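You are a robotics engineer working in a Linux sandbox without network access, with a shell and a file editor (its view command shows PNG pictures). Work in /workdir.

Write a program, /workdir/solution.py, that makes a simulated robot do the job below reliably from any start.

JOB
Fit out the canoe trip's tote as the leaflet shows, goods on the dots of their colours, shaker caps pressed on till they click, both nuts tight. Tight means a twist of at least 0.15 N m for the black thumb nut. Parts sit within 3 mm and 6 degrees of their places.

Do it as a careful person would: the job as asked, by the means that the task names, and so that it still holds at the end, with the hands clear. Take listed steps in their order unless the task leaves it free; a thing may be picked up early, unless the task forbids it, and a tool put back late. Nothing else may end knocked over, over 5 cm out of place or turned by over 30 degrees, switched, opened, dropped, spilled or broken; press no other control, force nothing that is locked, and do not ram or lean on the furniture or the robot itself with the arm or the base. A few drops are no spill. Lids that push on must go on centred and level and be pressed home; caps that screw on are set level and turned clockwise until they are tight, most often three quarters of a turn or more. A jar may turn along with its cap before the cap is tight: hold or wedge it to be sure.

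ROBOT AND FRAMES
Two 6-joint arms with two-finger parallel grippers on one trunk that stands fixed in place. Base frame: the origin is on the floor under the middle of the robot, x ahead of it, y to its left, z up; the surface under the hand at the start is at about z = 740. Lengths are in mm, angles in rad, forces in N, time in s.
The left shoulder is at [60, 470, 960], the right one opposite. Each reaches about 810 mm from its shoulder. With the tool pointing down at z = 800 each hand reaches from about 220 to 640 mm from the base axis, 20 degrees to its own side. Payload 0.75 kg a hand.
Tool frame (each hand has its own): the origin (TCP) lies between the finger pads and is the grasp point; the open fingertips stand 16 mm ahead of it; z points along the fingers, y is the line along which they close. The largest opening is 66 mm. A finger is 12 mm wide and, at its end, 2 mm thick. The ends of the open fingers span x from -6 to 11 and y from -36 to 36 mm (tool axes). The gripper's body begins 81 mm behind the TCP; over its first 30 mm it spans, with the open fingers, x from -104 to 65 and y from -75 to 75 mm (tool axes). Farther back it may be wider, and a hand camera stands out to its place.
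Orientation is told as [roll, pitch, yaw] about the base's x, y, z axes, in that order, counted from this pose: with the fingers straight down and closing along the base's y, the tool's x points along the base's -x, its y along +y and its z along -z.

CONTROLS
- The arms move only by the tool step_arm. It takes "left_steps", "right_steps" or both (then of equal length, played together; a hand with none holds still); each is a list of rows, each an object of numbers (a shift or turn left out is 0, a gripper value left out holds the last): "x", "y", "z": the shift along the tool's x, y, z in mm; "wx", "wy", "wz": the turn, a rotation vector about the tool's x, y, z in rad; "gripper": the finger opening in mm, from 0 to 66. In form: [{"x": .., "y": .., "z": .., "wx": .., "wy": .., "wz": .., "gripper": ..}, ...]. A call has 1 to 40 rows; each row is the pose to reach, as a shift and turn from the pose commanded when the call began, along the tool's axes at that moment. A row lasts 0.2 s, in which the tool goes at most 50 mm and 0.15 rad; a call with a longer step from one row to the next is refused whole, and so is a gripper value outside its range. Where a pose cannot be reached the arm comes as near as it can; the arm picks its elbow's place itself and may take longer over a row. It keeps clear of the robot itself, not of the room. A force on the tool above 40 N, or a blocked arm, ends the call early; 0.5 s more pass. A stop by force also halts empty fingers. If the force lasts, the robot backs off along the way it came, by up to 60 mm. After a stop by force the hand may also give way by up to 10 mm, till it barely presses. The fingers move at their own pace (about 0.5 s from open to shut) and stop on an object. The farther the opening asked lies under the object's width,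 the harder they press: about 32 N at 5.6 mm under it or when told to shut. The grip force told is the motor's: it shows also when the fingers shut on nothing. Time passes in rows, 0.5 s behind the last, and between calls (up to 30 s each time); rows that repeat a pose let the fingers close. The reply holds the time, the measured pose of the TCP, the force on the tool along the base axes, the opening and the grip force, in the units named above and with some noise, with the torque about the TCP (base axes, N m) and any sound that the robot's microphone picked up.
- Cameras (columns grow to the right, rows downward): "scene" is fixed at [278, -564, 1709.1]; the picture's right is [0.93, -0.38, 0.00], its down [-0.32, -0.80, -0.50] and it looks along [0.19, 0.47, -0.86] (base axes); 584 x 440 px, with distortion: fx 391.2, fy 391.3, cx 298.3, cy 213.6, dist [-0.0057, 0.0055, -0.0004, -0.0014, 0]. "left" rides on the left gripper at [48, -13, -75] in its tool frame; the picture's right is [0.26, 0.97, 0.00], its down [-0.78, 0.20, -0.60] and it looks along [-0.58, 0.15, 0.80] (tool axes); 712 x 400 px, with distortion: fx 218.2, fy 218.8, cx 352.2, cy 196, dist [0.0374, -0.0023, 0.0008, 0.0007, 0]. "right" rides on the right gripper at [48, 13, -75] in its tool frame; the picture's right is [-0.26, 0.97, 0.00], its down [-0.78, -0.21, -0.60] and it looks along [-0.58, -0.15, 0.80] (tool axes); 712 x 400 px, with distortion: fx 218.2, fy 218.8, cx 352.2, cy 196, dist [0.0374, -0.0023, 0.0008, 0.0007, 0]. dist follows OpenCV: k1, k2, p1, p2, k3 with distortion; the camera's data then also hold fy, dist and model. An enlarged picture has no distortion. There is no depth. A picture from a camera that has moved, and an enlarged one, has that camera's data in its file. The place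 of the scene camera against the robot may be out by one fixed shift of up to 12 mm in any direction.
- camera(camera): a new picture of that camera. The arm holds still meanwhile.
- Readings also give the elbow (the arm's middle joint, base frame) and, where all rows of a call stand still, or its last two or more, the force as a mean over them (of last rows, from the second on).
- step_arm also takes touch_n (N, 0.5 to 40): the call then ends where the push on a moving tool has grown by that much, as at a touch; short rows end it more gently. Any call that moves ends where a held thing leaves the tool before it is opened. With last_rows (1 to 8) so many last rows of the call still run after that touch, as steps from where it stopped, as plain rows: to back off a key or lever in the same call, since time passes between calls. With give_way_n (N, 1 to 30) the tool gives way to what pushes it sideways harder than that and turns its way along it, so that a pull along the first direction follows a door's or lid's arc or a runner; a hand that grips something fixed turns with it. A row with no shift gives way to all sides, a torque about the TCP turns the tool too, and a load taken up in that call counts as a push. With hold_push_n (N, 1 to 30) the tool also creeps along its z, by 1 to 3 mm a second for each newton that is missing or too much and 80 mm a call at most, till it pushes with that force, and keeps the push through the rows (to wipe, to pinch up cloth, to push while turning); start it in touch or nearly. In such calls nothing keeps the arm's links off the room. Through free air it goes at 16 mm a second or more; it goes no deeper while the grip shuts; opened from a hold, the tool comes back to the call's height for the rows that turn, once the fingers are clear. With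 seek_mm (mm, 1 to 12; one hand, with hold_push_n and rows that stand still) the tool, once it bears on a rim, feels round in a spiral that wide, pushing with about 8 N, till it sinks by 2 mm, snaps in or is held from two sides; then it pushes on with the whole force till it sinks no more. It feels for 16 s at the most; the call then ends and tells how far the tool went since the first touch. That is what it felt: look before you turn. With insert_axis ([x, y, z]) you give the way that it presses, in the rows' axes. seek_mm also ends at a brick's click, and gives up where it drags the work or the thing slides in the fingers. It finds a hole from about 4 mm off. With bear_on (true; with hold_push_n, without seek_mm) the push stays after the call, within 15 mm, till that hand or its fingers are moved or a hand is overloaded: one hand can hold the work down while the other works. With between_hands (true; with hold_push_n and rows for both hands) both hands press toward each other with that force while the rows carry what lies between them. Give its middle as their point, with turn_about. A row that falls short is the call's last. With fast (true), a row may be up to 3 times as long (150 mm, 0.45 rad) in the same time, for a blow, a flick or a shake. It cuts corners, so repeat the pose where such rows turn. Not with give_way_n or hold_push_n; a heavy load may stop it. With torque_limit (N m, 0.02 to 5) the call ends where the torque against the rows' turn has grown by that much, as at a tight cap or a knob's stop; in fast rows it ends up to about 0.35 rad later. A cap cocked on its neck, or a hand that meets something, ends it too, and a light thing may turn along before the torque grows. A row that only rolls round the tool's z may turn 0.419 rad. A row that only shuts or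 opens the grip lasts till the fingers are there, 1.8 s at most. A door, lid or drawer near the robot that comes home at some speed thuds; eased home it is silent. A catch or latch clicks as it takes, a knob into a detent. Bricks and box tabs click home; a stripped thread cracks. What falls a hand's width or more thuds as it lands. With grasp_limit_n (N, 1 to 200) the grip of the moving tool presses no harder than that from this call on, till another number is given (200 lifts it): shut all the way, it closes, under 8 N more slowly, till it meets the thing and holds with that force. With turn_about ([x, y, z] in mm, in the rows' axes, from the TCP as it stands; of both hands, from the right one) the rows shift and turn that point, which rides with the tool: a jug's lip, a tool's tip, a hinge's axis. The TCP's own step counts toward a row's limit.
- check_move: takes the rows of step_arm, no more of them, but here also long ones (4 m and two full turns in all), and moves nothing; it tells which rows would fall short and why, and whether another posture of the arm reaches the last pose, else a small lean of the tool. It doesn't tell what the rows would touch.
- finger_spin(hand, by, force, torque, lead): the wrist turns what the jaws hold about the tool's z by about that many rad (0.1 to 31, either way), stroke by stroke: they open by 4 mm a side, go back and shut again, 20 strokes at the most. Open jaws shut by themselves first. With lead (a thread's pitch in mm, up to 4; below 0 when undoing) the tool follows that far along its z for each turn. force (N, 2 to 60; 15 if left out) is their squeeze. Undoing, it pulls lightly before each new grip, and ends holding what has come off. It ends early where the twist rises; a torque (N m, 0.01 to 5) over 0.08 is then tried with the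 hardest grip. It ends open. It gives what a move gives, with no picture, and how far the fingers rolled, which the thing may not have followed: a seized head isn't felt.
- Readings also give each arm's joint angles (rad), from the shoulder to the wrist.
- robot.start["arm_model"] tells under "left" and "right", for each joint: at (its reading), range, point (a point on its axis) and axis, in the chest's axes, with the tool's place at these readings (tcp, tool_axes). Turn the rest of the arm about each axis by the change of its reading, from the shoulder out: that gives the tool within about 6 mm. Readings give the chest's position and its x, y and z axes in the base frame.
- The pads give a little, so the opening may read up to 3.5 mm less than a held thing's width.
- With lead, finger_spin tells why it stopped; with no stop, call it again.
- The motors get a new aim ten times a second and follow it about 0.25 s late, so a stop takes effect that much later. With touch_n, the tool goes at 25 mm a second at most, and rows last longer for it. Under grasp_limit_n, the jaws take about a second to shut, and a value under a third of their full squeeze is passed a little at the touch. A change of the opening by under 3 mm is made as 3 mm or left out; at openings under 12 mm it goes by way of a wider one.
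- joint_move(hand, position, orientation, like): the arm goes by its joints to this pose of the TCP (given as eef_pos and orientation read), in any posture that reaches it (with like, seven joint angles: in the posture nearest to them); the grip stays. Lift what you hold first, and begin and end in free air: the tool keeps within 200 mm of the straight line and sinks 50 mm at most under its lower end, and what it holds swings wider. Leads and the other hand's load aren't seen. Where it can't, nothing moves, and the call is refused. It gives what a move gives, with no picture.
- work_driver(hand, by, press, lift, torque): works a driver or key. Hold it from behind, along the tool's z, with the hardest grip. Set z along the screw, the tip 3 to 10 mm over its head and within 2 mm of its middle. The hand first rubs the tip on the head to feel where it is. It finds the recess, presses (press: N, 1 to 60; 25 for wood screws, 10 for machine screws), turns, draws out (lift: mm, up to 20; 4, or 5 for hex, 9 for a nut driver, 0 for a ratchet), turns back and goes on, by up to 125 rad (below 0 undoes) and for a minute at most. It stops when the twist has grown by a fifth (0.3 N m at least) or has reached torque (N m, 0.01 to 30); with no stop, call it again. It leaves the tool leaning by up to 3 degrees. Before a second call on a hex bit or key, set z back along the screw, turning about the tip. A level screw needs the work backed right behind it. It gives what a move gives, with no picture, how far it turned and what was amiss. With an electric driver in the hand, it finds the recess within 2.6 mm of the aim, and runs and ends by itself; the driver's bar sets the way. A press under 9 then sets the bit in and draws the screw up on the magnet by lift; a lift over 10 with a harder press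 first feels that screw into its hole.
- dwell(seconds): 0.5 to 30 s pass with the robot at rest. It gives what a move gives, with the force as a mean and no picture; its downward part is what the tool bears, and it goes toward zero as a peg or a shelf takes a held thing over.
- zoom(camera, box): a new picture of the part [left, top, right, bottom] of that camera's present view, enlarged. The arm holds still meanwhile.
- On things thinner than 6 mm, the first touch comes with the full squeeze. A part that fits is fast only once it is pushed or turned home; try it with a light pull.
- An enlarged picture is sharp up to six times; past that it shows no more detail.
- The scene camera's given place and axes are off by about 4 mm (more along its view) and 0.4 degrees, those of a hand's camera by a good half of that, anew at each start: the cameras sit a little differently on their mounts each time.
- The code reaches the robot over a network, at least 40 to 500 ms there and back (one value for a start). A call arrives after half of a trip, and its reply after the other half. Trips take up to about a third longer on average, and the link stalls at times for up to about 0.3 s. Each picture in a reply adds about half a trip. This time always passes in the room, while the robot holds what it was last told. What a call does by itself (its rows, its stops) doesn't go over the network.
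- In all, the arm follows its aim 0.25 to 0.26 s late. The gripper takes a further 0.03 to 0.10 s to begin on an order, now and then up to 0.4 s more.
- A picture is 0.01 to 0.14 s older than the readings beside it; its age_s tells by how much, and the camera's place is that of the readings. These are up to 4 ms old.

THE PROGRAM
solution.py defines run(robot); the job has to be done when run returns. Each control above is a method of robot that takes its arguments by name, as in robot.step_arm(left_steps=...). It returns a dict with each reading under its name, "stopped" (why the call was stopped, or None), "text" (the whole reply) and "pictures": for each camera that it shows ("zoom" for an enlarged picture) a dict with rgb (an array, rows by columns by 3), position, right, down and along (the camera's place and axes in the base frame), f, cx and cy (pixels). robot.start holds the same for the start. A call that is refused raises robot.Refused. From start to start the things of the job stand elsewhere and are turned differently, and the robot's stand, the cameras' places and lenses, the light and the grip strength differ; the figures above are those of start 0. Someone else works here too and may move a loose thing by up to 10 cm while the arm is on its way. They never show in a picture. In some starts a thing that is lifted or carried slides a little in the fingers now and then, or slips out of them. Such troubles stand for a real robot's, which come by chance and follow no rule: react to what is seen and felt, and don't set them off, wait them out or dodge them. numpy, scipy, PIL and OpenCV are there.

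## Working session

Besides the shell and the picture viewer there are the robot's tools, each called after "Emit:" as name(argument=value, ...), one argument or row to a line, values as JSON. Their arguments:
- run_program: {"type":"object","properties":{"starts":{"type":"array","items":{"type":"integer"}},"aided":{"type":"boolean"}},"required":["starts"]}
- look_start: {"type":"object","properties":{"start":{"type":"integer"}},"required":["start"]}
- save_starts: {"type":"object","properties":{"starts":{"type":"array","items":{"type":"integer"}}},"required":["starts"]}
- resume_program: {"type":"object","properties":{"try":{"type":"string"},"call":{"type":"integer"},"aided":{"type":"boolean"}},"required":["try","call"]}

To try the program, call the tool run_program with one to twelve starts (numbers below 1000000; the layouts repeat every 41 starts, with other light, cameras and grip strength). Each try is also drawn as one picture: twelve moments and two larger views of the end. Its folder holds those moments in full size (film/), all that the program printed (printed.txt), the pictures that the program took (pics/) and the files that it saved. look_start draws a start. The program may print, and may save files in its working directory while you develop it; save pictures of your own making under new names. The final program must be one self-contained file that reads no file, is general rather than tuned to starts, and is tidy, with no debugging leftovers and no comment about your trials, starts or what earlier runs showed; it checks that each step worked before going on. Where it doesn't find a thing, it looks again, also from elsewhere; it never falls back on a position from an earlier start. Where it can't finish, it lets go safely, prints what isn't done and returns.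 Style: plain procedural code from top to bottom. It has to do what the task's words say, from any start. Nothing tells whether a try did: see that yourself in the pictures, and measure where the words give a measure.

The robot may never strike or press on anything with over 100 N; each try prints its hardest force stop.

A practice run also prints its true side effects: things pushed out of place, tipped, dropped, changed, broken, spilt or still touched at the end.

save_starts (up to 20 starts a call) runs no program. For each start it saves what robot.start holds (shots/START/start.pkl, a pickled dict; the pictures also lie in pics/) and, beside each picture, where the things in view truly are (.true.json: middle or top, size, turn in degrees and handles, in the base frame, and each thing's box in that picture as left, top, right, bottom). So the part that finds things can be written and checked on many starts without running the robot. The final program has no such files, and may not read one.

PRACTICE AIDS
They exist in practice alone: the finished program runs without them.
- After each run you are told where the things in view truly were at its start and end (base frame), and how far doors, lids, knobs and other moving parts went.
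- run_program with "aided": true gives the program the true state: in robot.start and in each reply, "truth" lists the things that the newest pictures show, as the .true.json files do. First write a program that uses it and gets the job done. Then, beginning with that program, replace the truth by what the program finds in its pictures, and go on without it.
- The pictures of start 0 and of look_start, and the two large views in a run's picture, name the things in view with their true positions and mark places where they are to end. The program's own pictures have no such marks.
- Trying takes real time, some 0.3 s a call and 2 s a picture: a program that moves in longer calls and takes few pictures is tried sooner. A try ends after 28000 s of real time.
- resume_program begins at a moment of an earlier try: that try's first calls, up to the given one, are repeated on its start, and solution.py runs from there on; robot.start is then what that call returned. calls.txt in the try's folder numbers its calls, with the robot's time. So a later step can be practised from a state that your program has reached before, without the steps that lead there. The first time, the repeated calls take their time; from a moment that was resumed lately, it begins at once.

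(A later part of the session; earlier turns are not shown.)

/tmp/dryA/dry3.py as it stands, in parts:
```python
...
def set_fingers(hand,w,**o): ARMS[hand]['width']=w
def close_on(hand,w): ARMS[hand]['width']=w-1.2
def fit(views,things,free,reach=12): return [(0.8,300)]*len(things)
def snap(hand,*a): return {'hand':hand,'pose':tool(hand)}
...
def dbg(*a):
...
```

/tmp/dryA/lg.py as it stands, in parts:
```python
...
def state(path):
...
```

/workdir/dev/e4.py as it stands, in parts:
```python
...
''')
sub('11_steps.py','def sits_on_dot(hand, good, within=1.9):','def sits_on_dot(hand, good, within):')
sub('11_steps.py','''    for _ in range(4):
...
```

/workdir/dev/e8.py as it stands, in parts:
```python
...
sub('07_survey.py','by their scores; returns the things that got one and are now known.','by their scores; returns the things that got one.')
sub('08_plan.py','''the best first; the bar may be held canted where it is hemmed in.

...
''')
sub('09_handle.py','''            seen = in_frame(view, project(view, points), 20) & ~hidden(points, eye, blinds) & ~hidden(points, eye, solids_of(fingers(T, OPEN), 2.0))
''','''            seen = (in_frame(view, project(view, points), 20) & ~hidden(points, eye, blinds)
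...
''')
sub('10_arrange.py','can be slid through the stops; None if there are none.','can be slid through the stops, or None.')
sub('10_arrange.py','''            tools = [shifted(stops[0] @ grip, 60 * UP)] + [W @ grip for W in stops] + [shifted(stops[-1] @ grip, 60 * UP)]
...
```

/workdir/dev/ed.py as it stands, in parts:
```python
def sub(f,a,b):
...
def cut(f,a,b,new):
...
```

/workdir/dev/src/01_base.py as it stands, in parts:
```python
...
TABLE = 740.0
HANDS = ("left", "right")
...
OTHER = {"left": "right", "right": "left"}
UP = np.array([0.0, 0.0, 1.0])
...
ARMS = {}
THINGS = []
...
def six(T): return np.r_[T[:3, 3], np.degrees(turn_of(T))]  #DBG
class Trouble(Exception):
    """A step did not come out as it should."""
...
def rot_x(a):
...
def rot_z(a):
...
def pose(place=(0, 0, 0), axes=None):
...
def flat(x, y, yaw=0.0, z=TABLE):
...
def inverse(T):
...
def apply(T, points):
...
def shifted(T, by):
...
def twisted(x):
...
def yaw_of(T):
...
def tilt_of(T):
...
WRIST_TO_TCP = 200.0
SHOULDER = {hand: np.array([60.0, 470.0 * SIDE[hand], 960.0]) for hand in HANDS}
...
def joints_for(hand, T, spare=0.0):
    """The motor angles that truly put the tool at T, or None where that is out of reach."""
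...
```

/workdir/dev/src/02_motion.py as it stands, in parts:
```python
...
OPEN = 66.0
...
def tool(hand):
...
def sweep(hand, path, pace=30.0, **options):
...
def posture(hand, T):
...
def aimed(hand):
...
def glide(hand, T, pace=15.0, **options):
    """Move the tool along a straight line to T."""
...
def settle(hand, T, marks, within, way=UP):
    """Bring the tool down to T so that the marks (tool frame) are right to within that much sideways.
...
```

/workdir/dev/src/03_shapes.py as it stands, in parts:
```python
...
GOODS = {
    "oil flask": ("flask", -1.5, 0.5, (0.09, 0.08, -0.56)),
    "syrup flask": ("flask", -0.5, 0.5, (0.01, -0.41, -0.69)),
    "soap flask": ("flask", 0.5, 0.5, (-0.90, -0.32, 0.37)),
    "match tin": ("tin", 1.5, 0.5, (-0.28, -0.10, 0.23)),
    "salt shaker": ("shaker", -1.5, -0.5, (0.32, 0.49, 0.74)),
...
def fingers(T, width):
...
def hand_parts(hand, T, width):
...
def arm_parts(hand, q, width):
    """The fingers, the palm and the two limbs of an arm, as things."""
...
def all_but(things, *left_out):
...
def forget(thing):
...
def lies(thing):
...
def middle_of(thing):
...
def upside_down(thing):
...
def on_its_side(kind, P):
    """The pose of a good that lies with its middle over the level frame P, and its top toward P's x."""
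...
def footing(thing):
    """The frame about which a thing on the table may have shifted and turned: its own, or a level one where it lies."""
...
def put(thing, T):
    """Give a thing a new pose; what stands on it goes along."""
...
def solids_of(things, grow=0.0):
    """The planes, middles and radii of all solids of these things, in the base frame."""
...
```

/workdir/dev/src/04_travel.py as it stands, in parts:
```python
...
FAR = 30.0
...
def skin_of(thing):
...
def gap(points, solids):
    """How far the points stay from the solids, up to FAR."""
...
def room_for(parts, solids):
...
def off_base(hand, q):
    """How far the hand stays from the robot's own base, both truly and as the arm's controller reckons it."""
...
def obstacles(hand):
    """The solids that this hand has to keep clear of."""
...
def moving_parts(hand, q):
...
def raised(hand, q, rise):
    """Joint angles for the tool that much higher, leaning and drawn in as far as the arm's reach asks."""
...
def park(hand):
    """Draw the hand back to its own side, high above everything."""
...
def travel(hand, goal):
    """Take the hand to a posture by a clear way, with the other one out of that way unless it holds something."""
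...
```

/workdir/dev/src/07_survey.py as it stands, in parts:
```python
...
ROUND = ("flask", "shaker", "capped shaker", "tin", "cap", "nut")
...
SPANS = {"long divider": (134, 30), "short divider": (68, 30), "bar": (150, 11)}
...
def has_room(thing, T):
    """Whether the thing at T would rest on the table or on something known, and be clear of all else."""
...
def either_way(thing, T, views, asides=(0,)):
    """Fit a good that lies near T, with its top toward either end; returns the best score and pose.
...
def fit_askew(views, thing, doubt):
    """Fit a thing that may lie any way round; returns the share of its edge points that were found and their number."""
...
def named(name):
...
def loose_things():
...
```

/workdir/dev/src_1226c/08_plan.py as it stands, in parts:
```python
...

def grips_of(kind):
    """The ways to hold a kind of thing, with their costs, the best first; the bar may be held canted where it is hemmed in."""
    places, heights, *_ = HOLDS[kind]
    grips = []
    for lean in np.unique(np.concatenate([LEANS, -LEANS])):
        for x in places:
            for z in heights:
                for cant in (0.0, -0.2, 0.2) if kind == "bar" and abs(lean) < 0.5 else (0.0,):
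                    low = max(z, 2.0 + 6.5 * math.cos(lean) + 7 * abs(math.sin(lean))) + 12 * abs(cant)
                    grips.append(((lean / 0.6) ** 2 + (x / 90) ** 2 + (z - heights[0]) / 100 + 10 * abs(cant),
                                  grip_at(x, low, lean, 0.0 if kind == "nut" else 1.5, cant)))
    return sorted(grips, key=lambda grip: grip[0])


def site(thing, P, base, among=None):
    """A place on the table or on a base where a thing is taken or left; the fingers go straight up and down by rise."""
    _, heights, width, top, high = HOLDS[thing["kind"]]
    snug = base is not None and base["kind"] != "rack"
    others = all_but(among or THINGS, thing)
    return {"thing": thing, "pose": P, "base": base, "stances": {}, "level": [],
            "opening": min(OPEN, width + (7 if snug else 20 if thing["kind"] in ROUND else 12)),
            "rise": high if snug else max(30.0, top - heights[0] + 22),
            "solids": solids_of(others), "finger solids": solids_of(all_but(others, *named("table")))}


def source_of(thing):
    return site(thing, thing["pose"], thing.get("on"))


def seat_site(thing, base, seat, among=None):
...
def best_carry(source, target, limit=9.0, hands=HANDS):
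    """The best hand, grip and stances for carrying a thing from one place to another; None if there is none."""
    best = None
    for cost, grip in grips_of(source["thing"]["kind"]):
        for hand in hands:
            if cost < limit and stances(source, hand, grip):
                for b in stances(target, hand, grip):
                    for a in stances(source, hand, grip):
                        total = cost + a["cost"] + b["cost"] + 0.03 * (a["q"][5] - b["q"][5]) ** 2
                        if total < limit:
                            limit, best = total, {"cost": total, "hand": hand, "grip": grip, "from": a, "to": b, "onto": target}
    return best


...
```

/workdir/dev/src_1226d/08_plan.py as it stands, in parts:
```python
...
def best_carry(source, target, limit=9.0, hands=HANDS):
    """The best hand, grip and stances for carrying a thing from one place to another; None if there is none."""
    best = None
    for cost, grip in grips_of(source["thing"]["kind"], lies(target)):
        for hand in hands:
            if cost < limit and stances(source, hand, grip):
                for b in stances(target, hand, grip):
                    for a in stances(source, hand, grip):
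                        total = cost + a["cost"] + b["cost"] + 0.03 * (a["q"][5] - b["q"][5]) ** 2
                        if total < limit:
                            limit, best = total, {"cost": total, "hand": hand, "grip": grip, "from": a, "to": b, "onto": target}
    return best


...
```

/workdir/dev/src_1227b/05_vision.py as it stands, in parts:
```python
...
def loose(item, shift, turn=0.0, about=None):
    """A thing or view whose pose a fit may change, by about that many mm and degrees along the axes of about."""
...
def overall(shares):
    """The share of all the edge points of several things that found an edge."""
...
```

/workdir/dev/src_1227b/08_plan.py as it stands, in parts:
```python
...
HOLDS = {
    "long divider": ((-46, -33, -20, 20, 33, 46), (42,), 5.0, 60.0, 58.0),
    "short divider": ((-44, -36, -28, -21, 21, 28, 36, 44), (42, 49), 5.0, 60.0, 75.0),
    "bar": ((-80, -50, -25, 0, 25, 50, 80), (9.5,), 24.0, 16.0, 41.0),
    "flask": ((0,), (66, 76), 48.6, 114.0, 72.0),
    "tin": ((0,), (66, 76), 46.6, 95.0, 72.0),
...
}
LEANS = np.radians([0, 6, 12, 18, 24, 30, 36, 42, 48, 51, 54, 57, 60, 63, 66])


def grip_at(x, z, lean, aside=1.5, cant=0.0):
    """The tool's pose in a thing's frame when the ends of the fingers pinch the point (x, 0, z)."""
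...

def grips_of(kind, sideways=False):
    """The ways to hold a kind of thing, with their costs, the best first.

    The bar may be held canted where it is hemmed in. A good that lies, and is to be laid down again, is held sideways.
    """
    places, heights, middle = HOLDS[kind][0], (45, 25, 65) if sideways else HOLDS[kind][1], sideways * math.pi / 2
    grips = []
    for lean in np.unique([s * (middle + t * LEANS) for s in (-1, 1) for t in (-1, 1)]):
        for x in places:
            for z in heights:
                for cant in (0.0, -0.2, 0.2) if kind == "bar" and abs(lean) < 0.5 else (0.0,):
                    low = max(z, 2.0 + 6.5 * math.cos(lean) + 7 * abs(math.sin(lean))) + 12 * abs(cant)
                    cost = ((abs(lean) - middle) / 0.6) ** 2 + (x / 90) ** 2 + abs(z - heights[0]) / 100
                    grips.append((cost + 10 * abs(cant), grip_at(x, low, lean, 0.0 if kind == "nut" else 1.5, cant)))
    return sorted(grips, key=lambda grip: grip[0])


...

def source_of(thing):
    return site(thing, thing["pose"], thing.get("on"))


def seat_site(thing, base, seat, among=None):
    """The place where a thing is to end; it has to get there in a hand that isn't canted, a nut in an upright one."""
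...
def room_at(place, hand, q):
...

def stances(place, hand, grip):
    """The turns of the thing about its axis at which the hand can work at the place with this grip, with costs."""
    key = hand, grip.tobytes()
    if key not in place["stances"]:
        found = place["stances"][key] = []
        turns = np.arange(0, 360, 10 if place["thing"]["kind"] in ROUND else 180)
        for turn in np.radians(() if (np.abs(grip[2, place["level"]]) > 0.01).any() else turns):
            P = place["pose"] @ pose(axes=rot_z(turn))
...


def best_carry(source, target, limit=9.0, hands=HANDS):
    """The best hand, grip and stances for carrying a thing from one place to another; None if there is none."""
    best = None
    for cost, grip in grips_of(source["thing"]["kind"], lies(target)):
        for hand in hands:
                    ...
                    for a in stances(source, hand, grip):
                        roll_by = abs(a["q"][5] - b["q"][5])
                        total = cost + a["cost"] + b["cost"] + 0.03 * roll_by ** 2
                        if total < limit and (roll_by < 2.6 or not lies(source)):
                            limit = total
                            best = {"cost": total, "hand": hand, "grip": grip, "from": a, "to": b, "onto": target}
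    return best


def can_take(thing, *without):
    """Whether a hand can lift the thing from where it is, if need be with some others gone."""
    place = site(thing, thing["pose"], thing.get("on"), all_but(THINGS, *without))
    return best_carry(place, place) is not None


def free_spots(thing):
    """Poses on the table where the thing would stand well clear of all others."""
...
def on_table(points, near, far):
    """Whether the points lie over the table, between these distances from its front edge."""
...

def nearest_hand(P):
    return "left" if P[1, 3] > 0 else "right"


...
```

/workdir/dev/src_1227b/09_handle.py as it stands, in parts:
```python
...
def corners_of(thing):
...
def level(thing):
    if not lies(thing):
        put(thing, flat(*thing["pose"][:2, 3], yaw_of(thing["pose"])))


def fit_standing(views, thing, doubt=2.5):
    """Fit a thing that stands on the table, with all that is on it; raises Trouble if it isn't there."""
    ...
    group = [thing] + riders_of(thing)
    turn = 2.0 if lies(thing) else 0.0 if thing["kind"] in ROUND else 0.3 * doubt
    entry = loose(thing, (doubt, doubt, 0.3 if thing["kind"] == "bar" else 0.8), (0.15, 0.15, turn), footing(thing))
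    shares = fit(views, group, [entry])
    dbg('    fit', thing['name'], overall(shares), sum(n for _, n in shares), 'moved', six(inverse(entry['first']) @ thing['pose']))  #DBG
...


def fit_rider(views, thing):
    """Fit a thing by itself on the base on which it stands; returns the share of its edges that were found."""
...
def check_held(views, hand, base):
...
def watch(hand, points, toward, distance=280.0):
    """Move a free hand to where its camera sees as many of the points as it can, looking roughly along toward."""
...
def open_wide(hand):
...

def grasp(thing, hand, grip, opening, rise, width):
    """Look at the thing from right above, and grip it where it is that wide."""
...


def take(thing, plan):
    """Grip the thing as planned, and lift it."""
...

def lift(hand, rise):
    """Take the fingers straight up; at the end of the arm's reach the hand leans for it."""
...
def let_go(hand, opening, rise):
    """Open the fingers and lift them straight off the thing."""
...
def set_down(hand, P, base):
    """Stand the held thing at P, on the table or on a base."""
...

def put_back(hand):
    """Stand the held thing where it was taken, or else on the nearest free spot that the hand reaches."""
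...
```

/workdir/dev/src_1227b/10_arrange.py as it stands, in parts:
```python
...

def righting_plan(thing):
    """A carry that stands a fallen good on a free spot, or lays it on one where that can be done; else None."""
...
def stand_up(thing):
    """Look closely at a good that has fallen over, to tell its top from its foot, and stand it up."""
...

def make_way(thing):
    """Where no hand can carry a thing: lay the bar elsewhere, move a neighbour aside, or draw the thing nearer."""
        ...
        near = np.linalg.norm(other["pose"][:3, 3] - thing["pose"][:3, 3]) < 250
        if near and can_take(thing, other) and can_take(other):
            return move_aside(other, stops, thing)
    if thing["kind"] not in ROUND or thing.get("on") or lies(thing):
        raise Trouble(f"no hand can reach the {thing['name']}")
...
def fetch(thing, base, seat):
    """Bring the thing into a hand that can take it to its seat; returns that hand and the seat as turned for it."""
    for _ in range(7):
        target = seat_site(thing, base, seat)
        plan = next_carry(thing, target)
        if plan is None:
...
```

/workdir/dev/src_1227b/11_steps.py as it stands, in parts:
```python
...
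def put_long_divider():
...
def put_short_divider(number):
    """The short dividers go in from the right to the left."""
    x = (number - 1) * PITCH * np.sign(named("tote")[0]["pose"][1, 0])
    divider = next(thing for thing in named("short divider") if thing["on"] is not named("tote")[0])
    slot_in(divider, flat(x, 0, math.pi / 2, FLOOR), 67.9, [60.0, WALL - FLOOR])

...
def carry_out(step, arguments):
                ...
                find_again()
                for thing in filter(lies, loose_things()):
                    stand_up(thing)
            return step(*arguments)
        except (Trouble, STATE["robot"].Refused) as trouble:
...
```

```bash
cd /workdir/dev; cat > p2.py <<'E'
from ed import *
cut('08_plan.py','def grips_of(kind, sideways=False):','def source_of(thing):','''def grips_of(kind):
    """The ways to hold an upright thing, with their costs, the best first; the bar may be held canted."""
    places, heights = HOLDS[kind][:2]
    grips = []
    for lean, x, z in itertools.product(np.unique([-LEANS, LEANS]), places, heights):
        for cant in (0.0, -0.2, 0.2) if kind == "bar" and abs(lean) < 0.5 else (0.0,):
            low = max(z, 2.0 + 6.5 * math.cos(lean) + 7 * abs(math.sin(lean))) + 12 * abs(cant)
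            cost = (lean / 0.6) ** 2 + (x / 90) ** 2 + abs(z - heights[0]) / 100
            grips.append((cost + 10 * abs(cant), grip_at(x, low, lean, 0.0 if kind == "nut" else 1.5, cant)))
    return sorted(grips, key=lambda grip: grip[0])


def turns_of(kind):
    """The turns about its own axis after which a thing looks the same."""
    return [pose(axes=rot_z(turn)) for turn in np.radians(range(0, 360, 10 if kind in ROUND else 180))]


def site(thing, P, base, among=None):
    """A place on the table or on a base where a thing is taken or left; the fingers go straight up and down by rise."""
    _, heights, width, top, high = HOLDS[thing["kind"]]
    snug = base is not None and base["kind"] != "rack"
    others = all_but(among or THINGS, thing)
    return {"thing": thing, "pose": P, "base": base, "stances": {}, "level": [],
            "opening": min(OPEN, width + (7 if snug else 20 if thing["kind"] in ROUND else 12)),
            "rise": high if snug else max(30.0, top - heights[0] + 22),
            "solids": solids_of(others), "finger solids": solids_of(all_but(others, *named("table")))}


''')
cut('08_plan.py','''        turns = np.arange(0, 360, 10 if place''','''def best_carry''','''        fit_to_work = grip[2, 2] < -0.3 and (np.abs(grip[2, place["level"]]) < 0.08).all()
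        for turn in turns_of(place["thing"]["kind"]) if fit_to_work else ():
            P = place["pose"] @ turn
            T = P @ grip
            if np.linalg.norm(apply(T, (0, 0, -WRIST_TO_TCP)) - SHOULDER[hand]) > 620:
                continue
            q, top = joints_for(hand, T, 0.08), joints_for(hand, shifted(T, place["rise"] * UP), 0.02)
            room = -1 if q is None or top is None or np.abs(q - top).max() > 0.9 else room_at(place, hand, q)
            if room > 4.5:
                found.append({"cost": strain(q, room) + 2 * max(0.0, 0.62 - top[2]), "pose": P, "q": q})
    return place["stances"][key]


''')
sub('08_plan.py','''def stances(place, hand, grip):''','''def strain(q, room):
    """The cost of a posture with a twisted wrist, with a low shoulder, or with little room around the hand."""
    return 0.08 * max(0.0, 11 - room) + 0.02 * q[5] ** 2 + 0.03 * q[3] ** 2 + 10 * max(0.0, q[1] - 1.13)


def stances(place, hand, grip):''')
sub('08_plan.py','grips_of(source["thing"]["kind"], lies(target))','grips_of(source["thing"]["kind"])')
sub('08_plan.py','''                        roll_by = abs(a["q"][5] - b["q"][5])
                        total = cost + a["cost"] + b["cost"] + 0.03 * roll_by ** 2
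                        if total < limit and (roll_by < 2.6 or not lies(source)):
''','''                        total = cost + a["cost"] + b["cost"] + 0.03 * (a["q"][5] - b["q"][5]) ** 2
                        if total < limit:
''')
sub('08_plan.py','''def can_take(thing, *without):
    """Whether a hand can lift the thing from where it is, if need be with some others gone."""
    place = site(thing, thing["pose"], thing.get("on"), all_but(THINGS, *without))
    return best_carry(place, place) is not None
''','''def any_grips(kind):
    """All ways to pinch a thing, with their costs and the width between the fingers.

    Besides the usual ones they come from any side, and a divider may be held across its height.
    """
    _, heights, width, top, _ = HOLDS[kind]
    grips = [(cost, grip, width) for cost, grip in grips_of(kind)]
    places = np.linspace(-1, 1, 12) * (SPANS[kind][0] - 12) if kind in SPANS else (0,)
    for lean, x in itertools.product(np.radians(range(-180, 180, 12)), places):
        pinches = [(grip_at(x, z, lean), width) for z in (heights[0], top - heights[0], top / 2)]
        if "divider" in kind:
            pinches.append((pose(top / 2 * UP, rot_x(math.pi / 2)) @ grip_at(x, 0, lean), top))
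        grips += [(4 + (x / 70) ** 2 + short / 4, grip @ pose((0, 0, -short)), across)
                  for grip, across in pinches for short in (0, 3, 4.5)]
    return grips


def pick_plan(thing, among=None):
    """The best hand and grip for a thing that lies askew, with the opening and the width; None if there is none."""
    place, turns, choices = site(thing, thing["pose"], None, among), turns_of(thing["kind"]), []
    for cost, grip, width in any_grips(thing["kind"]):
        for turn in turns:
            T = thing["pose"] @ turn @ grip
            if T[2, 2] < -0.4:
                choices.append((cost + 2 * math.acos(max(-1, -T[2, 2])) ** 2 + 3 * T[2, 1] ** 2, turn @ grip, width))
    best, limit, itself = None, 11.0, solids_of([thing])
    for (cost, grip, width), hand in itertools.product(sorted(choices, key=lambda choice: choice[0]), HANDS):
        T, place["opening"] = thing["pose"] @ grip, min(OPEN, width + 14)
        path = [joints_for(hand, T @ pose((0, 0, -back)), 0.03) for back in (0, 25, APPROACH)] if cost < limit else []
        if path and all(q is not None for q in path):
            *tips, palm = hand_parts(hand, T, place["opening"])
            if (min(apply(tip["pose"], skin_of(tip))[:, 2].min() for tip in tips) > TABLE
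                    and room_for([palm], itself) > 8):
                room = min(room_at(place, hand, q) for q in path)
                if room > 4 and cost + strain(path[0], room) < limit:
                    best, limit = (hand, grip, place["opening"], width), cost + strain(path[0], room)
    return best


def can_take(thing, *without):
    """Whether a hand can lift the thing from where it is, if need be with some others gone."""
    among = all_but(THINGS, *without)
    place = site(thing, thing["pose"], thing.get("on"), among)
    return (pick_plan(thing, among) if thing.get("askew") else best_carry(place, place)) is not None
''')
sub('08_plan.py','''57, 60, 63, 66])
''','''57, 60, 63, 66])
APPROACH = 55.0
''')
sub('08_plan.py','''def nearest_hand(P):''','''def meeting(giver, own, grip):
    """The posture, high over the table, in which a hand best offers what it holds to the other's grip; or None."""
    rng, taker, choices = np.random.default_rng(6), OTHER[giver], []
    for _ in range(1500):
        axes = Rotation.from_quat(rng.normal(size=4)).as_matrix()
        P = pose(rng.uniform((330, -90, 1000), (480, 90, 1100)), axes) @ pose(-(own[:3, 3] + grip[:3, 3]) / 2)
        qs = [joints_for(hand, P @ hold @ pose((0, 0, -back)), 0.15)
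              for hand, hold in ((giver, own), (taker, grip)) for back in (0, APPROACH)]
        if all(q is not None for q in qs):
            choices.append((sum((q - (0.7, 0.3, 1.3, 0, 1.2, 0)) ** 2 @ (0.3, 1, 1, 1, 2, 0.15) for q in qs), qs))
    solids = solids_of(all_but(THINGS, ARMS[giver]["held"]))
    for _, (offer, _, take_it, come) in sorted(choices, key=lambda choice: choice[0])[:60]:
        giving = moving_parts(giver, offer)
        taking = [part for q in (take_it, come) for part in arm_parts(taker, q, OPEN)[2:]]
        if (min(room_for(giving + taking, solids), off_base(giver, offer), off_base(taker, come)) > 22
                and room_for(taking, solids_of(giving[2:4])) > 22):
            return offer
    return None


def exchange_plan(giver, places):
    """The other hand's grip on what a hand holds, if possible one fit for one of the places, and where they meet."""
    thing, taker = ARMS[giver]["held"], OTHER[giver]
    own, opening = inverse(thing["in hand"]), min(OPEN, HOLDS[thing["kind"]][2] + 18)
    solids = solids_of(hand_parts(giver, own, ARMS[giver]["width"])
                       + fingers(own, min(OPEN, ARMS[giver]["width"] + 14)))
    choices = []
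    for cost, grip in grips_of(thing["kind"]):
        rooms = [(room_for(hand_parts(taker, turn @ grip, opening), solids), turn) for turn in turns_of(thing["kind"])]
        choices += [(cost + 0.15 * (FAR - room), grip, turn) for room, turn in rooms if room > 6]
    choices.sort(key=lambda choice: choice[0])
    suited = (choice for choice in choices if any(stances(place, taker, choice[1]) for place in places))
    for _, grip, turn in itertools.chain(itertools.islice(suited, 10), choices[:10]):
        offer = meeting(giver, own, turn @ grip)
        if offer is not None:
            return turn @ grip, opening, offer
    raise Trouble(f"the hands find no way to pass the {thing['name']} between them")


def nearest_hand(P):''')

# handling
sub('09_handle.py','''    if not lies(thing):
        put(thing, flat(*thing["pose"][:2, 3], yaw_of(thing["pose"])))
''','''    put(thing, flat(*thing["pose"][:2, 3], yaw_of(thing["pose"])))
''')
sub('09_handle.py','''    turn = 2.0 if lies(thing) else 0.0 if thing["kind"] in ROUND else 0.3 * doubt
    entry = loose(thing, (doubt, doubt, 0.3 if thing["kind"] == "bar" else 0.8), (0.15, 0.15, turn), footing(thing))
''','''    turn = 0.0 if thing["kind"] in ROUND else 0.3 * doubt
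    entry = loose(thing, (doubt, doubt, 0.3 if thing["kind"] == "bar" else 0.8), (0.15, 0.15, turn))
''')
cut('09_handle.py','def grasp(thing','def take(thing','''def look_before_grasp(thing, hand):
    views = [snap(hand, corners_of(thing), 15)]
    if thing.get("askew"):
        first = thing['pose']  #DBG
        shows = max(overall(fit_askew(views, thing, doubt)) for doubt in (3.5, 1.0)) > 0.4
        dbg('    askew fit', overall(fit(views, [thing], [loose(thing, 0.01)])), six(inverse(first) @ thing['pose']))  #DBG
    else:
        fit_standing(views, thing.get("on") or thing)
        shows = not thing.get("on") or fit_rider(views, thing) >= 0.25 or thing["kind"] not in ROUND
    if not shows:
        thing["on"] = None
        raise Trouble(f"the {thing['name']} isn't where it was")


def grasp(thing, hand, grip, opening, rise, width):
    """Look at the thing and grip it where it is that wide, from right above or, if it is askew, along the fingers."""
    arm, way = ARMS[hand], -(thing["pose"] @ grip)[:3, 2] if thing.get("askew") else UP
    travel(hand, posture(hand, shifted(thing["pose"] @ grip, rise * way)))
    open_wide(hand)
    look_before_grasp(thing, hand)
    P, T = thing["pose"], thing["pose"] @ grip
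    if opening < OPEN - 3:
        set_fingers(hand, opening)
    if thing.get("askew"):
        glide(hand, shifted(T, 0.7 * rise * way))
    glide(hand, shifted(T, 12 * way))
    settle(hand, T, [(0, 0, 10)], 0.6 if thing["kind"] == "nut" else 1.0, way)
    close_on(hand, width)
    dbg('  gripped', thing['name'], arm['width'], six(inverse(T) @ tool(hand)))  #DBG
    if abs(arm["width"] + 1.2 - width) > 3.0:
        set_fingers(hand, opening)
        glide(hand, shifted(T, rise * way))
        raise Trouble(f"the {thing['name']} isn't in the fingers")
    seat = inverse(tool(hand)) @ P
    thing["in hand"] = shifted(seat, (0, -(seat @ grip @ (0, 0, 10, 1))[1], 0))
    arm["held"], ARMS[OTHER[hand]]["held"] = thing, None


''')
cut('09_handle.py','def put_back(hand):',None,'''def hand_over(giver, places):
    """Pass the held thing to the other hand."""
    thing = ARMS[giver]["held"]
    grip, opening, offer = exchange_plan(giver, places)
    dbg('hand over', giver, thing['name'], six(inverse(thing['in hand'])), six(grip), offer)  #DBG
    travel(giver, offer)
    check_held([snap(giver, corners_of(thing), 15)], giver, None)
    thing["askew"] = True
    grasp(thing, OTHER[giver], grip, opening, APPROACH, HOLDS[thing["kind"]][2])
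    set_fingers(giver, min(OPEN, ARMS[giver]["width"] + 14))
    glide(giver, aimed(giver) @ pose((0, 0, -APPROACH)), 10.0)
    park(giver)


def bring_round(hand, places):
    """Pass the held thing from hand to hand till the grip suits one of the places; returns hand, pose and base."""
    thing = ARMS[hand]["held"]
    for passes in range(4):
        if passes:
            hand_over(hand, places)
            hand = OTHER[hand]
        check_held([snap(hand, corners_of(thing), 15)], hand, None)
        for place in places:
            found = stances(place, hand, inverse(thing["in hand"]))
            if found:
                thing["askew"] = False
                return hand, min(found, key=lambda stance: stance["cost"])["pose"], place["base"]
    raise Trouble(f"no grip on the {thing['name']} suits its place")


def put_back(hand):
    """Stand the held thing where it was taken, or else on the nearest free spot that a hand reaches."""
    thing = ARMS[hand]["held"]
    places = [thing["home"]] if "home" in thing and has_room(thing, thing["home"][0]) else []
    if "divider" not in thing["kind"]:
        spots = sorted(free_spots(thing), key=lambda P: np.linalg.norm(P[:3, 3] - thing["pose"][:3, 3]))
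        places += [(P, None) for P in spots[::2]]
    set_down(*bring_round(hand, [site(thing, P, base) for P, base in places]))


def lay_down(hand):
    """Lower the held thing, as it is, till it or the hand is about to touch, and let go of it."""
    thing, solids, path = ARMS[hand]["held"], obstacles(hand), [ARMS[hand]["aim"]]
    for depth in range(3, 450, 3):
        q = joints_for(hand, shifted(aimed(hand), -depth * UP), -0.07)
        if q is None or room_for(moving_parts(hand, q), solids) < 1:
            break
        path.append(q)
    sweep(hand, path, 10.0)
    let_go(hand, ARMS[hand]["width"] + 12, 40)


def free_hands():
    """Put back what a hand still holds, and take both hands up and away."""
    for hand in HANDS:
        if ARMS[hand]["held"] is not None and ARMS[hand]["held"]["kind"] in HOLDS and ARMS[hand]["width"] > 2:
            try:
                put_back(hand)
            except Trouble as trouble:
                print(f"Mishap: {trouble}.")
                dbg('TROUBLE', trouble, [f.name for f in traceback.extract_tb(trouble.__traceback__)])  #DBG
            break
    for hand, arm in ARMS.items():
        if arm["held"] is not None and arm["held"]["kind"] in HOLDS:
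            arm["held"]["askew"] = True
            if arm["width"] > 2:
                lay_down(hand)
        arm["held"] = None
        if arm["width"] < OPEN - 3:
            set_fingers(hand, min(OPEN, arm["width"] + 10))
        higher = raised(hand, arm["q"], 60.0)
        if higher is not None and tool(hand)[2, 3] < TABLE + 230:
            sweep(hand, [higher], 15.0)
        open_wide(hand)
    for hand in HANDS:
        park(hand)


''')
cut('10_arrange.py','def righting_plan(thing):','def make_way(thing):','''def look_closely(thing):
    """Look at a thing that has fallen from near, to tell its top from its foot and whether it is askew."""
    hand, middle = nearest_hand(thing["pose"]), middle_of(thing)
    park(OTHER[hand])
    points = apply(middle, 1.3 * (skin_of(thing)[::7] - HOLDS[thing["kind"]][3] / 2 * UP) + 0 * UP) + 3 * UP
    watch(hand, points, middle[:3, 1] if "divider" in thing["kind"] else UP, 200.0)
    views = [snap(hand, corners_of(thing), 40)]
    if thing["name"] in GOODS and lies(thing):
        forget(thing)
        thing["pose"] = either_way(thing, thing["pose"], views)[1]
        THINGS.append(thing)
        return
    tries = []
    for thing["pose"] in [thing["pose"]] + [upside_down(thing)] * (thing["kind"] != "bar"):
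        share, count = fit_askew(views, thing, 2.0)
        tries.append(((share - 0.3) * count, thing["pose"]))
        dbg('    closely', thing['name'], share, count, six(thing['pose']))  #DBG
    thing["pose"] = max(tries, key=lambda entry: entry[0])[1]
    thing["askew"] = "divider" in thing["kind"] or tilt_of(thing["pose"]) > 0.06 or thing["pose"][2, 3] > TABLE + 4


def pick_up(thing):
    """Lift a thing that lies askew, in whatever grip a hand can get on it; returns that hand."""
    for _ in range(4):
        plan = pick_plan(thing)
        if plan:
            hand, grip, opening, width = plan
            dbg('pick up', thing['name'], hand, six(grip), width, six(thing['pose'] @ grip))  #DBG
            grasp(thing, hand, grip, opening, APPROACH, width)
            lift(hand, 60)
            return hand
        make_way(thing)
    raise Trouble(f"no hand gets at the {thing['name']}")


def set_right():
    """Stand up again what has fallen over; a divider goes from where it lies right to its place."""
    for thing in loose_things():
        if thing.get("askew"):
            look_closely(thing)
        if thing.get("askew") and "divider" not in thing["kind"]:
            put_back(pick_up(thing))


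''')
sub('10_arrange.py','''        if near and can_take(thing, other) and can_take(other):''','''        if near and not other.get("askew") and can_take(other) and can_take(thing, other):''')
sub('10_arrange.py','''thing.get("on") or lies(thing):''','''thing.get("on") or thing.get("askew"):''')
sub('10_arrange.py','''    for _ in range(7):
        target = seat_site(thing, base, seat)
''','''    if thing.get("askew"):
        hand, P, _ = bring_round(pick_up(thing), [seat_site(thing, base, seat)])
        return hand, inverse(base["pose"]) @ P
    for _ in range(7):
        target = seat_site(thing, base, seat)
''')
sub('11_steps.py','''                for thing in filter(lies, loose_things()):
                    stand_up(thing)
''','''                set_right()
''')
sub('11_steps.py','''    divider = next(thing for thing in named("short divider") if thing["on"] is not named("tote")[0])
''','''    waiting = [thing for thing in named("short divider") if thing["on"] is not named("tote")[0]]
    divider = max(waiting, key=lambda thing: (can_take(thing), not thing["on"]))
''')
E
python3 p2.py; ./build.sh ulib.py; python3 lint.py; cat dry3.py | head -70; cat q29.py
```

```text
2771 ../solution.py
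unused import time
unused var lay_down thing
unused func test
unused func go_on
unused var go_on name
undefined []
long [(29, 210), (274, 148), (276, 166), (869, 242), (1437, 225), (1520, 148), (1858, 138), (1892, 271), (2435, 166), (2605, 136), (2710, 142)]
>120: 13
def spacing 28
def spacing 30
def spacing 39
def spacing 2325
def spacing 2687
def spacing 2768
[(8, 'import pickle, time, traceback  #DBG'), (27, 'LOG = []  #DBG'), (28, 'def dbg(*a):  #DBG'), (29, '    with open(\'dbg.txt\', \'a\') as f: print(f"[{STATE.get(\'calls\', 0)} {STATE.get(\'time\', 0):.0f}s]", *[np.round(v, 2).tolist() if isinstance(v, (np.ndarray, float, np.floating)) else v for v in a], file=f)  #DBG'), (215, "    STATE['calls'] = STATE.get('calls', -1) + 1; STATE['time'] = reply.get('time_s', STATE.get('time', 0))  #DBG"), (216, "    if 'truth' in reply: STATE['truth'] = reply['truth']  #DBG"), (275, "        if extra: dbg('  !!', hand, extra)  #DBG"), (276, "        if STATE.get('trace'): dbg('      rows', hand, len(rows), 'miss', tool(hand)[:3, 3] - true_tool(hand, aim)[:3, 3], 'F', arm['force'], 'w', arm['width'])  #DBG"), (354, "        dbg('    press', force, apply(tool(hand), local) - point, arm['force'])  #DBG"), (389, "    dbg('    settle', hand, attempt + 1, np.linalg.norm(miss[:, :2], axis=1).max(), miss[:, 2])  #DBG"), (869, "    view['call'] = STATE['calls']; LOG.append(('view', {k: (cv2.imencode('.jpg', v, [1, 97])[1] if k == 'rgb' else v) for k, v in view.items()}, [dict(t) for t in THINGS], STATE.get('truth'), {h: ARMS[h]['trim'].copy() for h in HANDS}))  #DBG"), (1107, "    dbg('    dots', best[0], which)  #DBG"), (1137, "    dbg('    sight', share, count, entry['spread'][:3], np.degrees(entry['spread'][3:]))  #DBG"), (1166, "    dbg('  calib', len(sights), x[:2], math.degrees(x[2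]), np.array([np.linalg.norm(m) for m in misfits(x)]).round(1))  #DBG"), (1238, "    LOG.append(('sights', sights))  #DBG"), (1263, "            else: dbg('survey pose out of reach', hand, ex, ey)  #DBG"), (1418, "    dbg('    search', kind, floor, np.array([max(row) for row in scores]))  #DBG"), (1437, '    dbg(\'    either way\', thing[\'name\'], share, \'other\', max(s for s, P in tries if P[:3, 2] @ trial[\'pose\'][:3, 2] < 0), footing(trial)[:2, 3], trial[\'pose\'][:2, 2], colour_miss(thing["name"], colour_of(trial, views)))  #DBG'), (1520, "    dbg('    askew', thing['name'], [(round(s, 2), apply(T, (0, 0, 30)).round().tolist()) for s, T in sorted(tries, key=lambda e: -e[0])[:5]])  #DBG"), (1858, "    dbg('    fit', thing['name'], overall(shares), sum(n for _, n in shares), 'moved', six(inverse(entry['first']) @ thing['pose']))  #DBG"), (1868, "    dbg('    rider', thing['name'], share, thing['pose'][:3, 3] - entry['first'][:3, 3])  #DBG"), (1892, "        dbg('    held', held['name'], np.array(shares[0]), overall(shares[1:]), 'slid', six(inverse(pinch) @ held['pose'] @ inverse(first) @ pinch), 'base', six(inverse(free[-1]['about']) @ free[-1]['item']['pose'] @ inverse(free[-1]['first']) @ free[-1]['about']))  #DBG"), (1957, "        dbg('    askew fit', overall(fit(views, [thing], [loose(thing, 0.01)])), six(inverse(first) @ thing['pose']))  #DBG"), (1980, "    dbg('  gripped', thing['name'], arm['width'], six(inverse(T) @ tool(hand)))  #DBG"), (2028, "    dbg('    lower', height, six(inverse(P) @ ARMS[hand]['held']['pose']), ARMS[hand]['force'])  #DBG"), (2083, "    dbg('hand over', giver, thing['name'], six(inverse(thing['in hand'])), six(grip), offer)  #DBG"), (2139, "                dbg('TROUBLE', trouble, [f.name for f in traceback.extract_tb(trouble.__traceback__)])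  #DBG"), (2248, "    dbg('work place', len(choices), limit, best[:2, 3], math.degrees(yaw_of(best)), best is now)  #DBG"), (2274, "    dbg('aside', thing['name'], plan['hand'], plan['cost'], six(plan['grip']), six(plan['to']['pose']))  #DBG"), (2286, "    dbg('drag', hand, six(grip))  #DBG"), (2291, "    dbg('   dragged to', six(inverse(W) @ tote['pose']), ARMS[hand]['force'])  #DBG"), (2301, "    dbg('   is at', six(inverse(W) @ tote['pose']))  #DBG"), (2349, "    dbg('tip grip', short, six(grip), thing['pose'][:3, 3])  #DBG"), (2380, "        dbg('    closely', thing['name'], share, count, six(thing['pose']))  #DBG"), (2391, "            dbg('pick up', thing['name'], hand, six(grip), width, six(thing['pose'] @ grip))  #DBG"), (2435, "        dbg('plan', thing['name'], plan['hand'], plan['cost'], 180 - math.degrees(tilt_of(plan['grip'])), plan['onto'] is not target, plan['to']['pose'][:3, 3])  #DBG"), (2465, '        dbg(\'    at\', off_by(thing, tote["pose"] @ seat, ends))  #DBG'), (2515, "            dbg('  on dot', good['name'], off_by(good, tote['pose'] @ dot_of(good))[0])  #DBG"), (2592, "    dbg('    twists', np.array(twists[1:]), idle)  #DBG"), (2605, "        dbg('    turned', stroke(hand), went, twist(hand), apply(tool(hand), (0, 0, 10)) - STATE['P'][:3, 3], ARMS[hand]['width'])  #DBG"), (2640, "        dbg('  started', aside, height)  #DBG"), (2658, '    dbg(\'  nut height\', share, apply(inverse(tote["pose"] @ seat), nut["pose"][:3, 3]))  #DBG'), (2675, '        STATE[\'P\'] = tote["pose"] @ seat  #DBG'), (2710, '            dbg(\'TROUBLE\', trouble, [f.name for f in traceback.extract_tb(trouble.__traceback__)]); keep(f\'trouble{STATE["calls"] - 1}\')  #DBG'), (2725, '        dbg(traceback.format_exc()[-900:])  #DBG'), (2730, '        dbg(traceback.format_exc()[-900:])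  #DBG'), (2736, "    arms, things = pickle.load(open(path, 'rb'))[:2]"), (2740, "    STATE['calls'] = -1"), (2745, "        else: dbg('state differs', h)"), (2749, "    pickle.dump((ARMS, THINGS, STATE['calls']), open(name + '.pkl', 'wb')); dbg('KEEP', name)"), (2755, '    except Exception: dbg(traceback.format_exc()[-900:])'), (2756, "    finally: pickle.dump(LOG, open('log.pkl', 'wb'))"), (2770, "    except Exception: dbg(traceback.format_exc()[-900:]); print('CRASH')"), (2771, "    finally: pickle.dump(LOG, open('log.pkl', 'wb'))")]
['xyz', 'force', 'x', 'y', 'z', 'wx', 'wy', 'wz', 'stopped', 'out of reach', 'snap', 'right palm', ' palm', 'stable', 'pictures', 'zoom', 'down', 'along', 'position', 'jac', 'clip', 'there is no place for the tote where the hands reach all of it', 'no hand can slide the tote', 'the long divider', 'the check of the goods', 'the bar', 'starting', 'tightening', 'calls', 'a step keeps failing']
"""kinematic dry run of the whole job: dry3.py seed... (seed%20 = layout; seeds>=20 are jittered)"""
from lg import *
import time,glob,traceback
OUT=[]
def play_rows(hand,path,pressing=False,grip=None,**o):
    ARMS[hand].update(q=np.array(path[-1]),aim=np.array(path[-1])); carry_along(hand); return True
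def set_fingers(hand,w,**o): ARMS[hand]['width']=w
def close_on(hand,w): ARMS[hand]['width']=w-1.2
def fit(views,things,free,reach=12): return [(0.8,300)]*len(things)
def snap(hand,*a): return {'hand':hand,'pose':tool(hand)}
def find_dots(*a):
    t=named('tote')[0]; put(t,flat(*(t['pose'][:2,3]+rng.normal(size=2)*3),yaw_of(t['pose'])+rng.normal()*0.015)); return [],[]
def dbg(*a):
    if a[0] in('plan','aside','work place','tip grip'): OUT.append(a)
S.play_rows,S.set_fingers,S.close_on,S.fit,S.snap,S.find_dots,S.dbg=play_rows,set_fingers,close_on,fit,snap,find_dots,dbg
S.press=lambda *a:True; S.turn_nut=lambda *a:True; S.nut_height=lambda *a:0.0
_lower=S.lower
S.lower=lambda hand,P,height,pace=6.0:_lower(hand,P,max(height,0.0),pace)
def world(seed):
    global rng
    rng=np.random.default_rng(seed)
    state(sorted(glob.glob(f'/workdir/runs/0[34][39]_start{seed%20}/k0.pkl'))[-1][14:-4])
    if seed>=20:
        goods=[t for t in THINGS if t['name'] in GOODS]; ps=[t['pose'] for t in goods]
        for t,k in zip(goods,rng.permutation(8)): t['pose']=ps[k]
        tote=named('tote')[0]
        if rng.random()<0.5: tote['pose']=tote['pose']@pose(axes=rot_z(np.pi))
        for t in THINGS:
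            if t['kind'] in ROUND+('tote','bar','rack'):
                for _ in range(10):
                    P=flat(*(t['pose'][:2,3]+rng.uniform(-25,25,2)),yaw_of(t['pose'])+rng.uniform(-.1,.1)); pts=apply(P,skin_of(t))
                    if on_table(pts,10,600) and gap(pts,solids_of(all_but(THINGS,t,*named('table'),*riders_of(t))))>22 and min(np.linalg.norm((P[:3,3]-SHOULDER[h])[:2]) for h in HANDS)<755: put(t,P); break
if __name__=='__main__':
  for seed in map(int,sys.argv[1:]):
    world(seed); OUT.clear(); t0=time.time(); res='ok'; slow=(0,'')
    for k,(name,step,args) in enumerate(steps()):
        snapshot=pickle.dumps((ARMS,THINGS,0)); t1=time.time()
        try: step(*args)
        except Exception as e:
            res=f"FAIL k{k} {name}: {e!r} {[f.name for f in traceback.extract_tb(e.__traceback__)][1:]}"; os.makedirs('/workdir/runs/dry',exist_ok=True); open(f'/workdir/runs/dry/f{seed}.pkl','wb').write(snapshot); break
        slow=max(slow,(round(time.time()-t1),name))
    w=[a for a in OUT if a[0]=='work place']; pl=[a for a in OUT if a[0]=='plan']
    print(seed,res,'| tote',w and (np.round(w[0][3]).tolist(),round(w[0][4]),round(float(w[0][2]),1)),'aside',sum(a[0]=='aside' for a in OUT),'tip',sum(a[0]=='tip grip' for a in OUT),'relays',sum(a[5] for a in pl),'worst',pl and max((round(float(a[3]),1),a[1]) for a in pl if not a[5]),'%.0fs'%(time.time()-t0),slow,flush=True)
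from dry3 import *
import dry3
ok=0;n=0
for seed in range(int(sys.argv[1]),int(sys.argv[2])):
    r=np.random.default_rng(seed)
    state(sorted(glob.glob(f'/workdir/runs/0[34][39]_start{seed%20}/k6.pkl'))[-1][14:-4])
    t=named(['salt shaker','match tin','oil flask'][seed%3])[0]
    while True:
        t['pose']=on_its_side(t['kind'],flat(r.uniform(230,650),r.uniform(-500,100),r.uniform(-3.14,3.14)))
        if on_table([footing(t)[:3,3]],10,600) and gap(apply(t['pose'],skin_of(t)),solids_of(all_but(THINGS,t,*named('table'))))>3: break
    p=footing(t)[:2,3].round(); d=t['pose'][:2,2].round(1); S.either_way=lambda t,T,v:(1,T); log=[]; S.dbg=lambda *a: a[0]=='stand up' and log.append((a[2],round(float(a[3]),1),round(a[4]))); t0=time.time()
    g=round(gap(apply(t['pose'],skin_of(t)),solids_of(all_but(THINGS,t,*named('table')))))
    try: stand_up(t); res='ok' if not lies(t) else 'STILL'
    except Trouble as e: res=str(e)+str([f.name for f in traceback.extract_tb(e.__traceback__)][1:])
    print(seed,p,d,g,res,log,'%.0fs'%(time.time()-t0),flush=True)
```

```bash
cd /workdir/dev; sed -i 's/    thing, solids, path = ARMS\[hand\]\["held"\], obstacles(hand), \[ARMS\[hand\]\["aim"\]\]/    solids, path = obstacles(hand), [ARMS[hand]["aim"]]/' src/09_handle.py; sed -i 's/ \* UP) + 0 \* UP) + 3 \* UP/ * UP)) + 3 * UP/' src/10_arrange.py; ./build.sh ulib.py; cat > q46.py <<'E'
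from dry3 import *
import dry3
S.look_closely=lambda t:None
for seed in range(int(sys.argv[1]),int(sys.argv[2])):
    r=np.random.default_rng(seed); what=sys.argv[3]
    k={'good':6,'cap':13,'long':1,'short':3,'bar':18}[what]
    state(sorted(glob.glob(f'/workdir/runs/0[34][39]_start{seed%20}/k{k}.pkl'))[-1][14:-4])
    t={'good':lambda:named(['salt shaker','match tin','oil flask'][seed%3])[0],'cap':lambda:named('cap')[0],'long':lambda:named('long divider')[0],'bar':lambda:named('bar')[0],
       'short':lambda:[d for d in named('short divider') if d['on']['kind']=='rack'][0]}[what]()
    t['home']=(t['pose'],t.get('on')); t['on']=None; t['askew']=True; P0=t['pose']
    while True:
        if what=='good': t['pose']=on_its_side(t['kind'],flat(r.uniform(230,650),r.uniform(-500,100),r.uniform(-3.14,3.14)))
        elif what=='cap': t['pose']=flat(*(P0[:2,3]+r.normal(size=2)*40),0); t['pose']=upside_down(t)
        elif what=='bar': t['pose']=flat(*(P0[:2,3]+r.normal(size=2)*40),yaw_of(P0)+r.normal()*0.4,TABLE+13)@pose(axes=rot_x(np.pi/2))@pose((0,0,-8))
        else: t['pose']=flat(*(P0[:2,3]+r.normal(size=2)*90),yaw_of(P0)+r.normal()*0.5+np.pi*r.integers(2),TABLE+2.5)@pose(axes=rot_x(np.pi/2))@pose((0,0,-30))
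        if on_table([middle_of(t)[:3,3]],10,600) and gap(apply(t['pose'],skin_of(t)),solids_of(all_but(THINGS,t,*named('table'))))>3: break
    p=middle_of(t)[:2,3].round(); d=t['pose'][:2,2].round(1); log=[]
    S.dbg=lambda *a: log.append((a[2],round(a[4]),round(180-math.degrees(tilt_of(twisted(np.r_[0,0,0,np.radians(a[5][3:])])))))) if a[0]=='pick up' else log.append('H') if a[0]=='hand over' else log.append(a[0]) if a[0] in('aside','TROUBLE') else 0; t0=time.time()
    g=round(gap(apply(t['pose'],skin_of(t)),solids_of(all_but(THINGS,t,*named('table')))))
    try:
        set_right()
        if what=='long': put_long_divider()
        if what=='short': put_short_divider(1)
        res='ok' if not t['askew'] and tilt_of(t['pose'])<0.01 else 'STILL'
    except Trouble as e: res=str(e)+str([f.name for f in traceback.extract_tb(e.__traceback__)][-4:])
    print(what,seed,p,d,g,res,log,'%.0fs'%(time.time()-t0),flush=True)
E
(timeout 560 python3 q46.py 0 8 short; timeout 200 python3 q46.py 0 4 cap) > o1.txt 2>&1 & (timeout 560 python3 q46.py 0 12 good) > o2.txt 2>&1; wait; cat o1.txt o2.txt
```

```text
2771 ../solution.py
short 0 [602. 472.] [-0.8  0.6] 7 ok [('left', 60, 0), 'H'] 2s
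short 1 [303. 283.] [0.2 1. ] 5 ok [('left', 60, 0), 'H'] 2s
short 2 [589. 451.] [-0.2 -1. ] 20 STILL [] 1s
short 3 [704.  68.] [-0.2  1. ] 13 STILL [] 1s
short 4 [282. 555.] [0.8 0.6] 30 ok [('left', 60, 0), 'H'] 2s
short 5 [317. 455.] [ 0.3 -0.9] 14 ok [('left', 60, 0), 'H'] 2s
short 6 [595. 174.] [ 0.2 -1. ] 22 ok [('left', 60, 0), 'H'] 2s
short 7 [357. 532.] [ 0.4 -0.9] 30 STILL [] 1s
cap 0 [ 396. -472.] [ 0. -0.] 30 ok [('right', 48, 0), 'H'] 2s
Traceback (most recent call last):
  File "/workdir/dev/q46.py", line 7, in <module>
    state(sorted(glob.glob(f'/workdir/runs/0[34][39]_start{seed%20}/k{k}.pkl'))[-1][14:-4])
          ~~~~~~~~~~~~~~~~~~~~~~~~~~~~~~~~~~~~~~~~~~~~~~~~~~~~~~~~~~~~~~~~~~~~~^^^^
IndexError: list index out of range
good 0 [ 498. -338.] [-1.  -0.3] 10 ok [('right', 48, 6), 'H'] 3s
good 1 [ 578. -254.] [1.  0.3] 5 ok [('right', 47, 21), 'H'] 3s
good 2 [ 309. -467.] [ 0.2 -1. ] 30 ok [('right', 49, 48)] 1s
good 3 [ 475. -444.] [ 0.9 -0.4] 9 ok [('right', 48, 18), 'H'] 4s
good 4 [ 626. -193.] [-1.   0.2] 16 the hands find no way to pass the match tin between them['put_back', 'bring_round', 'hand_over', 'exchange_plan'] [('right', 47, 12)] 11s
good 5 [568. -15.] [1.  0.1] 6 ok ['aside', ('right', 49, 31), 'H'] 9s
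good 6 [ 560. -471.] [-0.3 -1. ] 8 ok [('right', 48, 54)] 0s
good 7 [ 297. -132.] [-1.  -0.3] 7 ok [('right', 47, 12), 'H'] 2s
good 8 [ 293. -277.] [ 0.2 -1. ] 10 ok [('right', 49, 42)] 0s
good 9 [ 596. -328.] [0.8 0.6] 14 the hands find no way to pass the salt shaker between them['put_back', 'bring_round', 'hand_over', 'exchange_plan'] [('right', 48, 12)] 7s
good 10 [632.  -5.] [ 0.5 -0.9] 4 ok ['aside', ('left', 47, 43), 'H'] 3s
good 11 [ 284. -200.] [0.8 0.6] 29 ok [('right', 49, 12), 'H'] 2s
```

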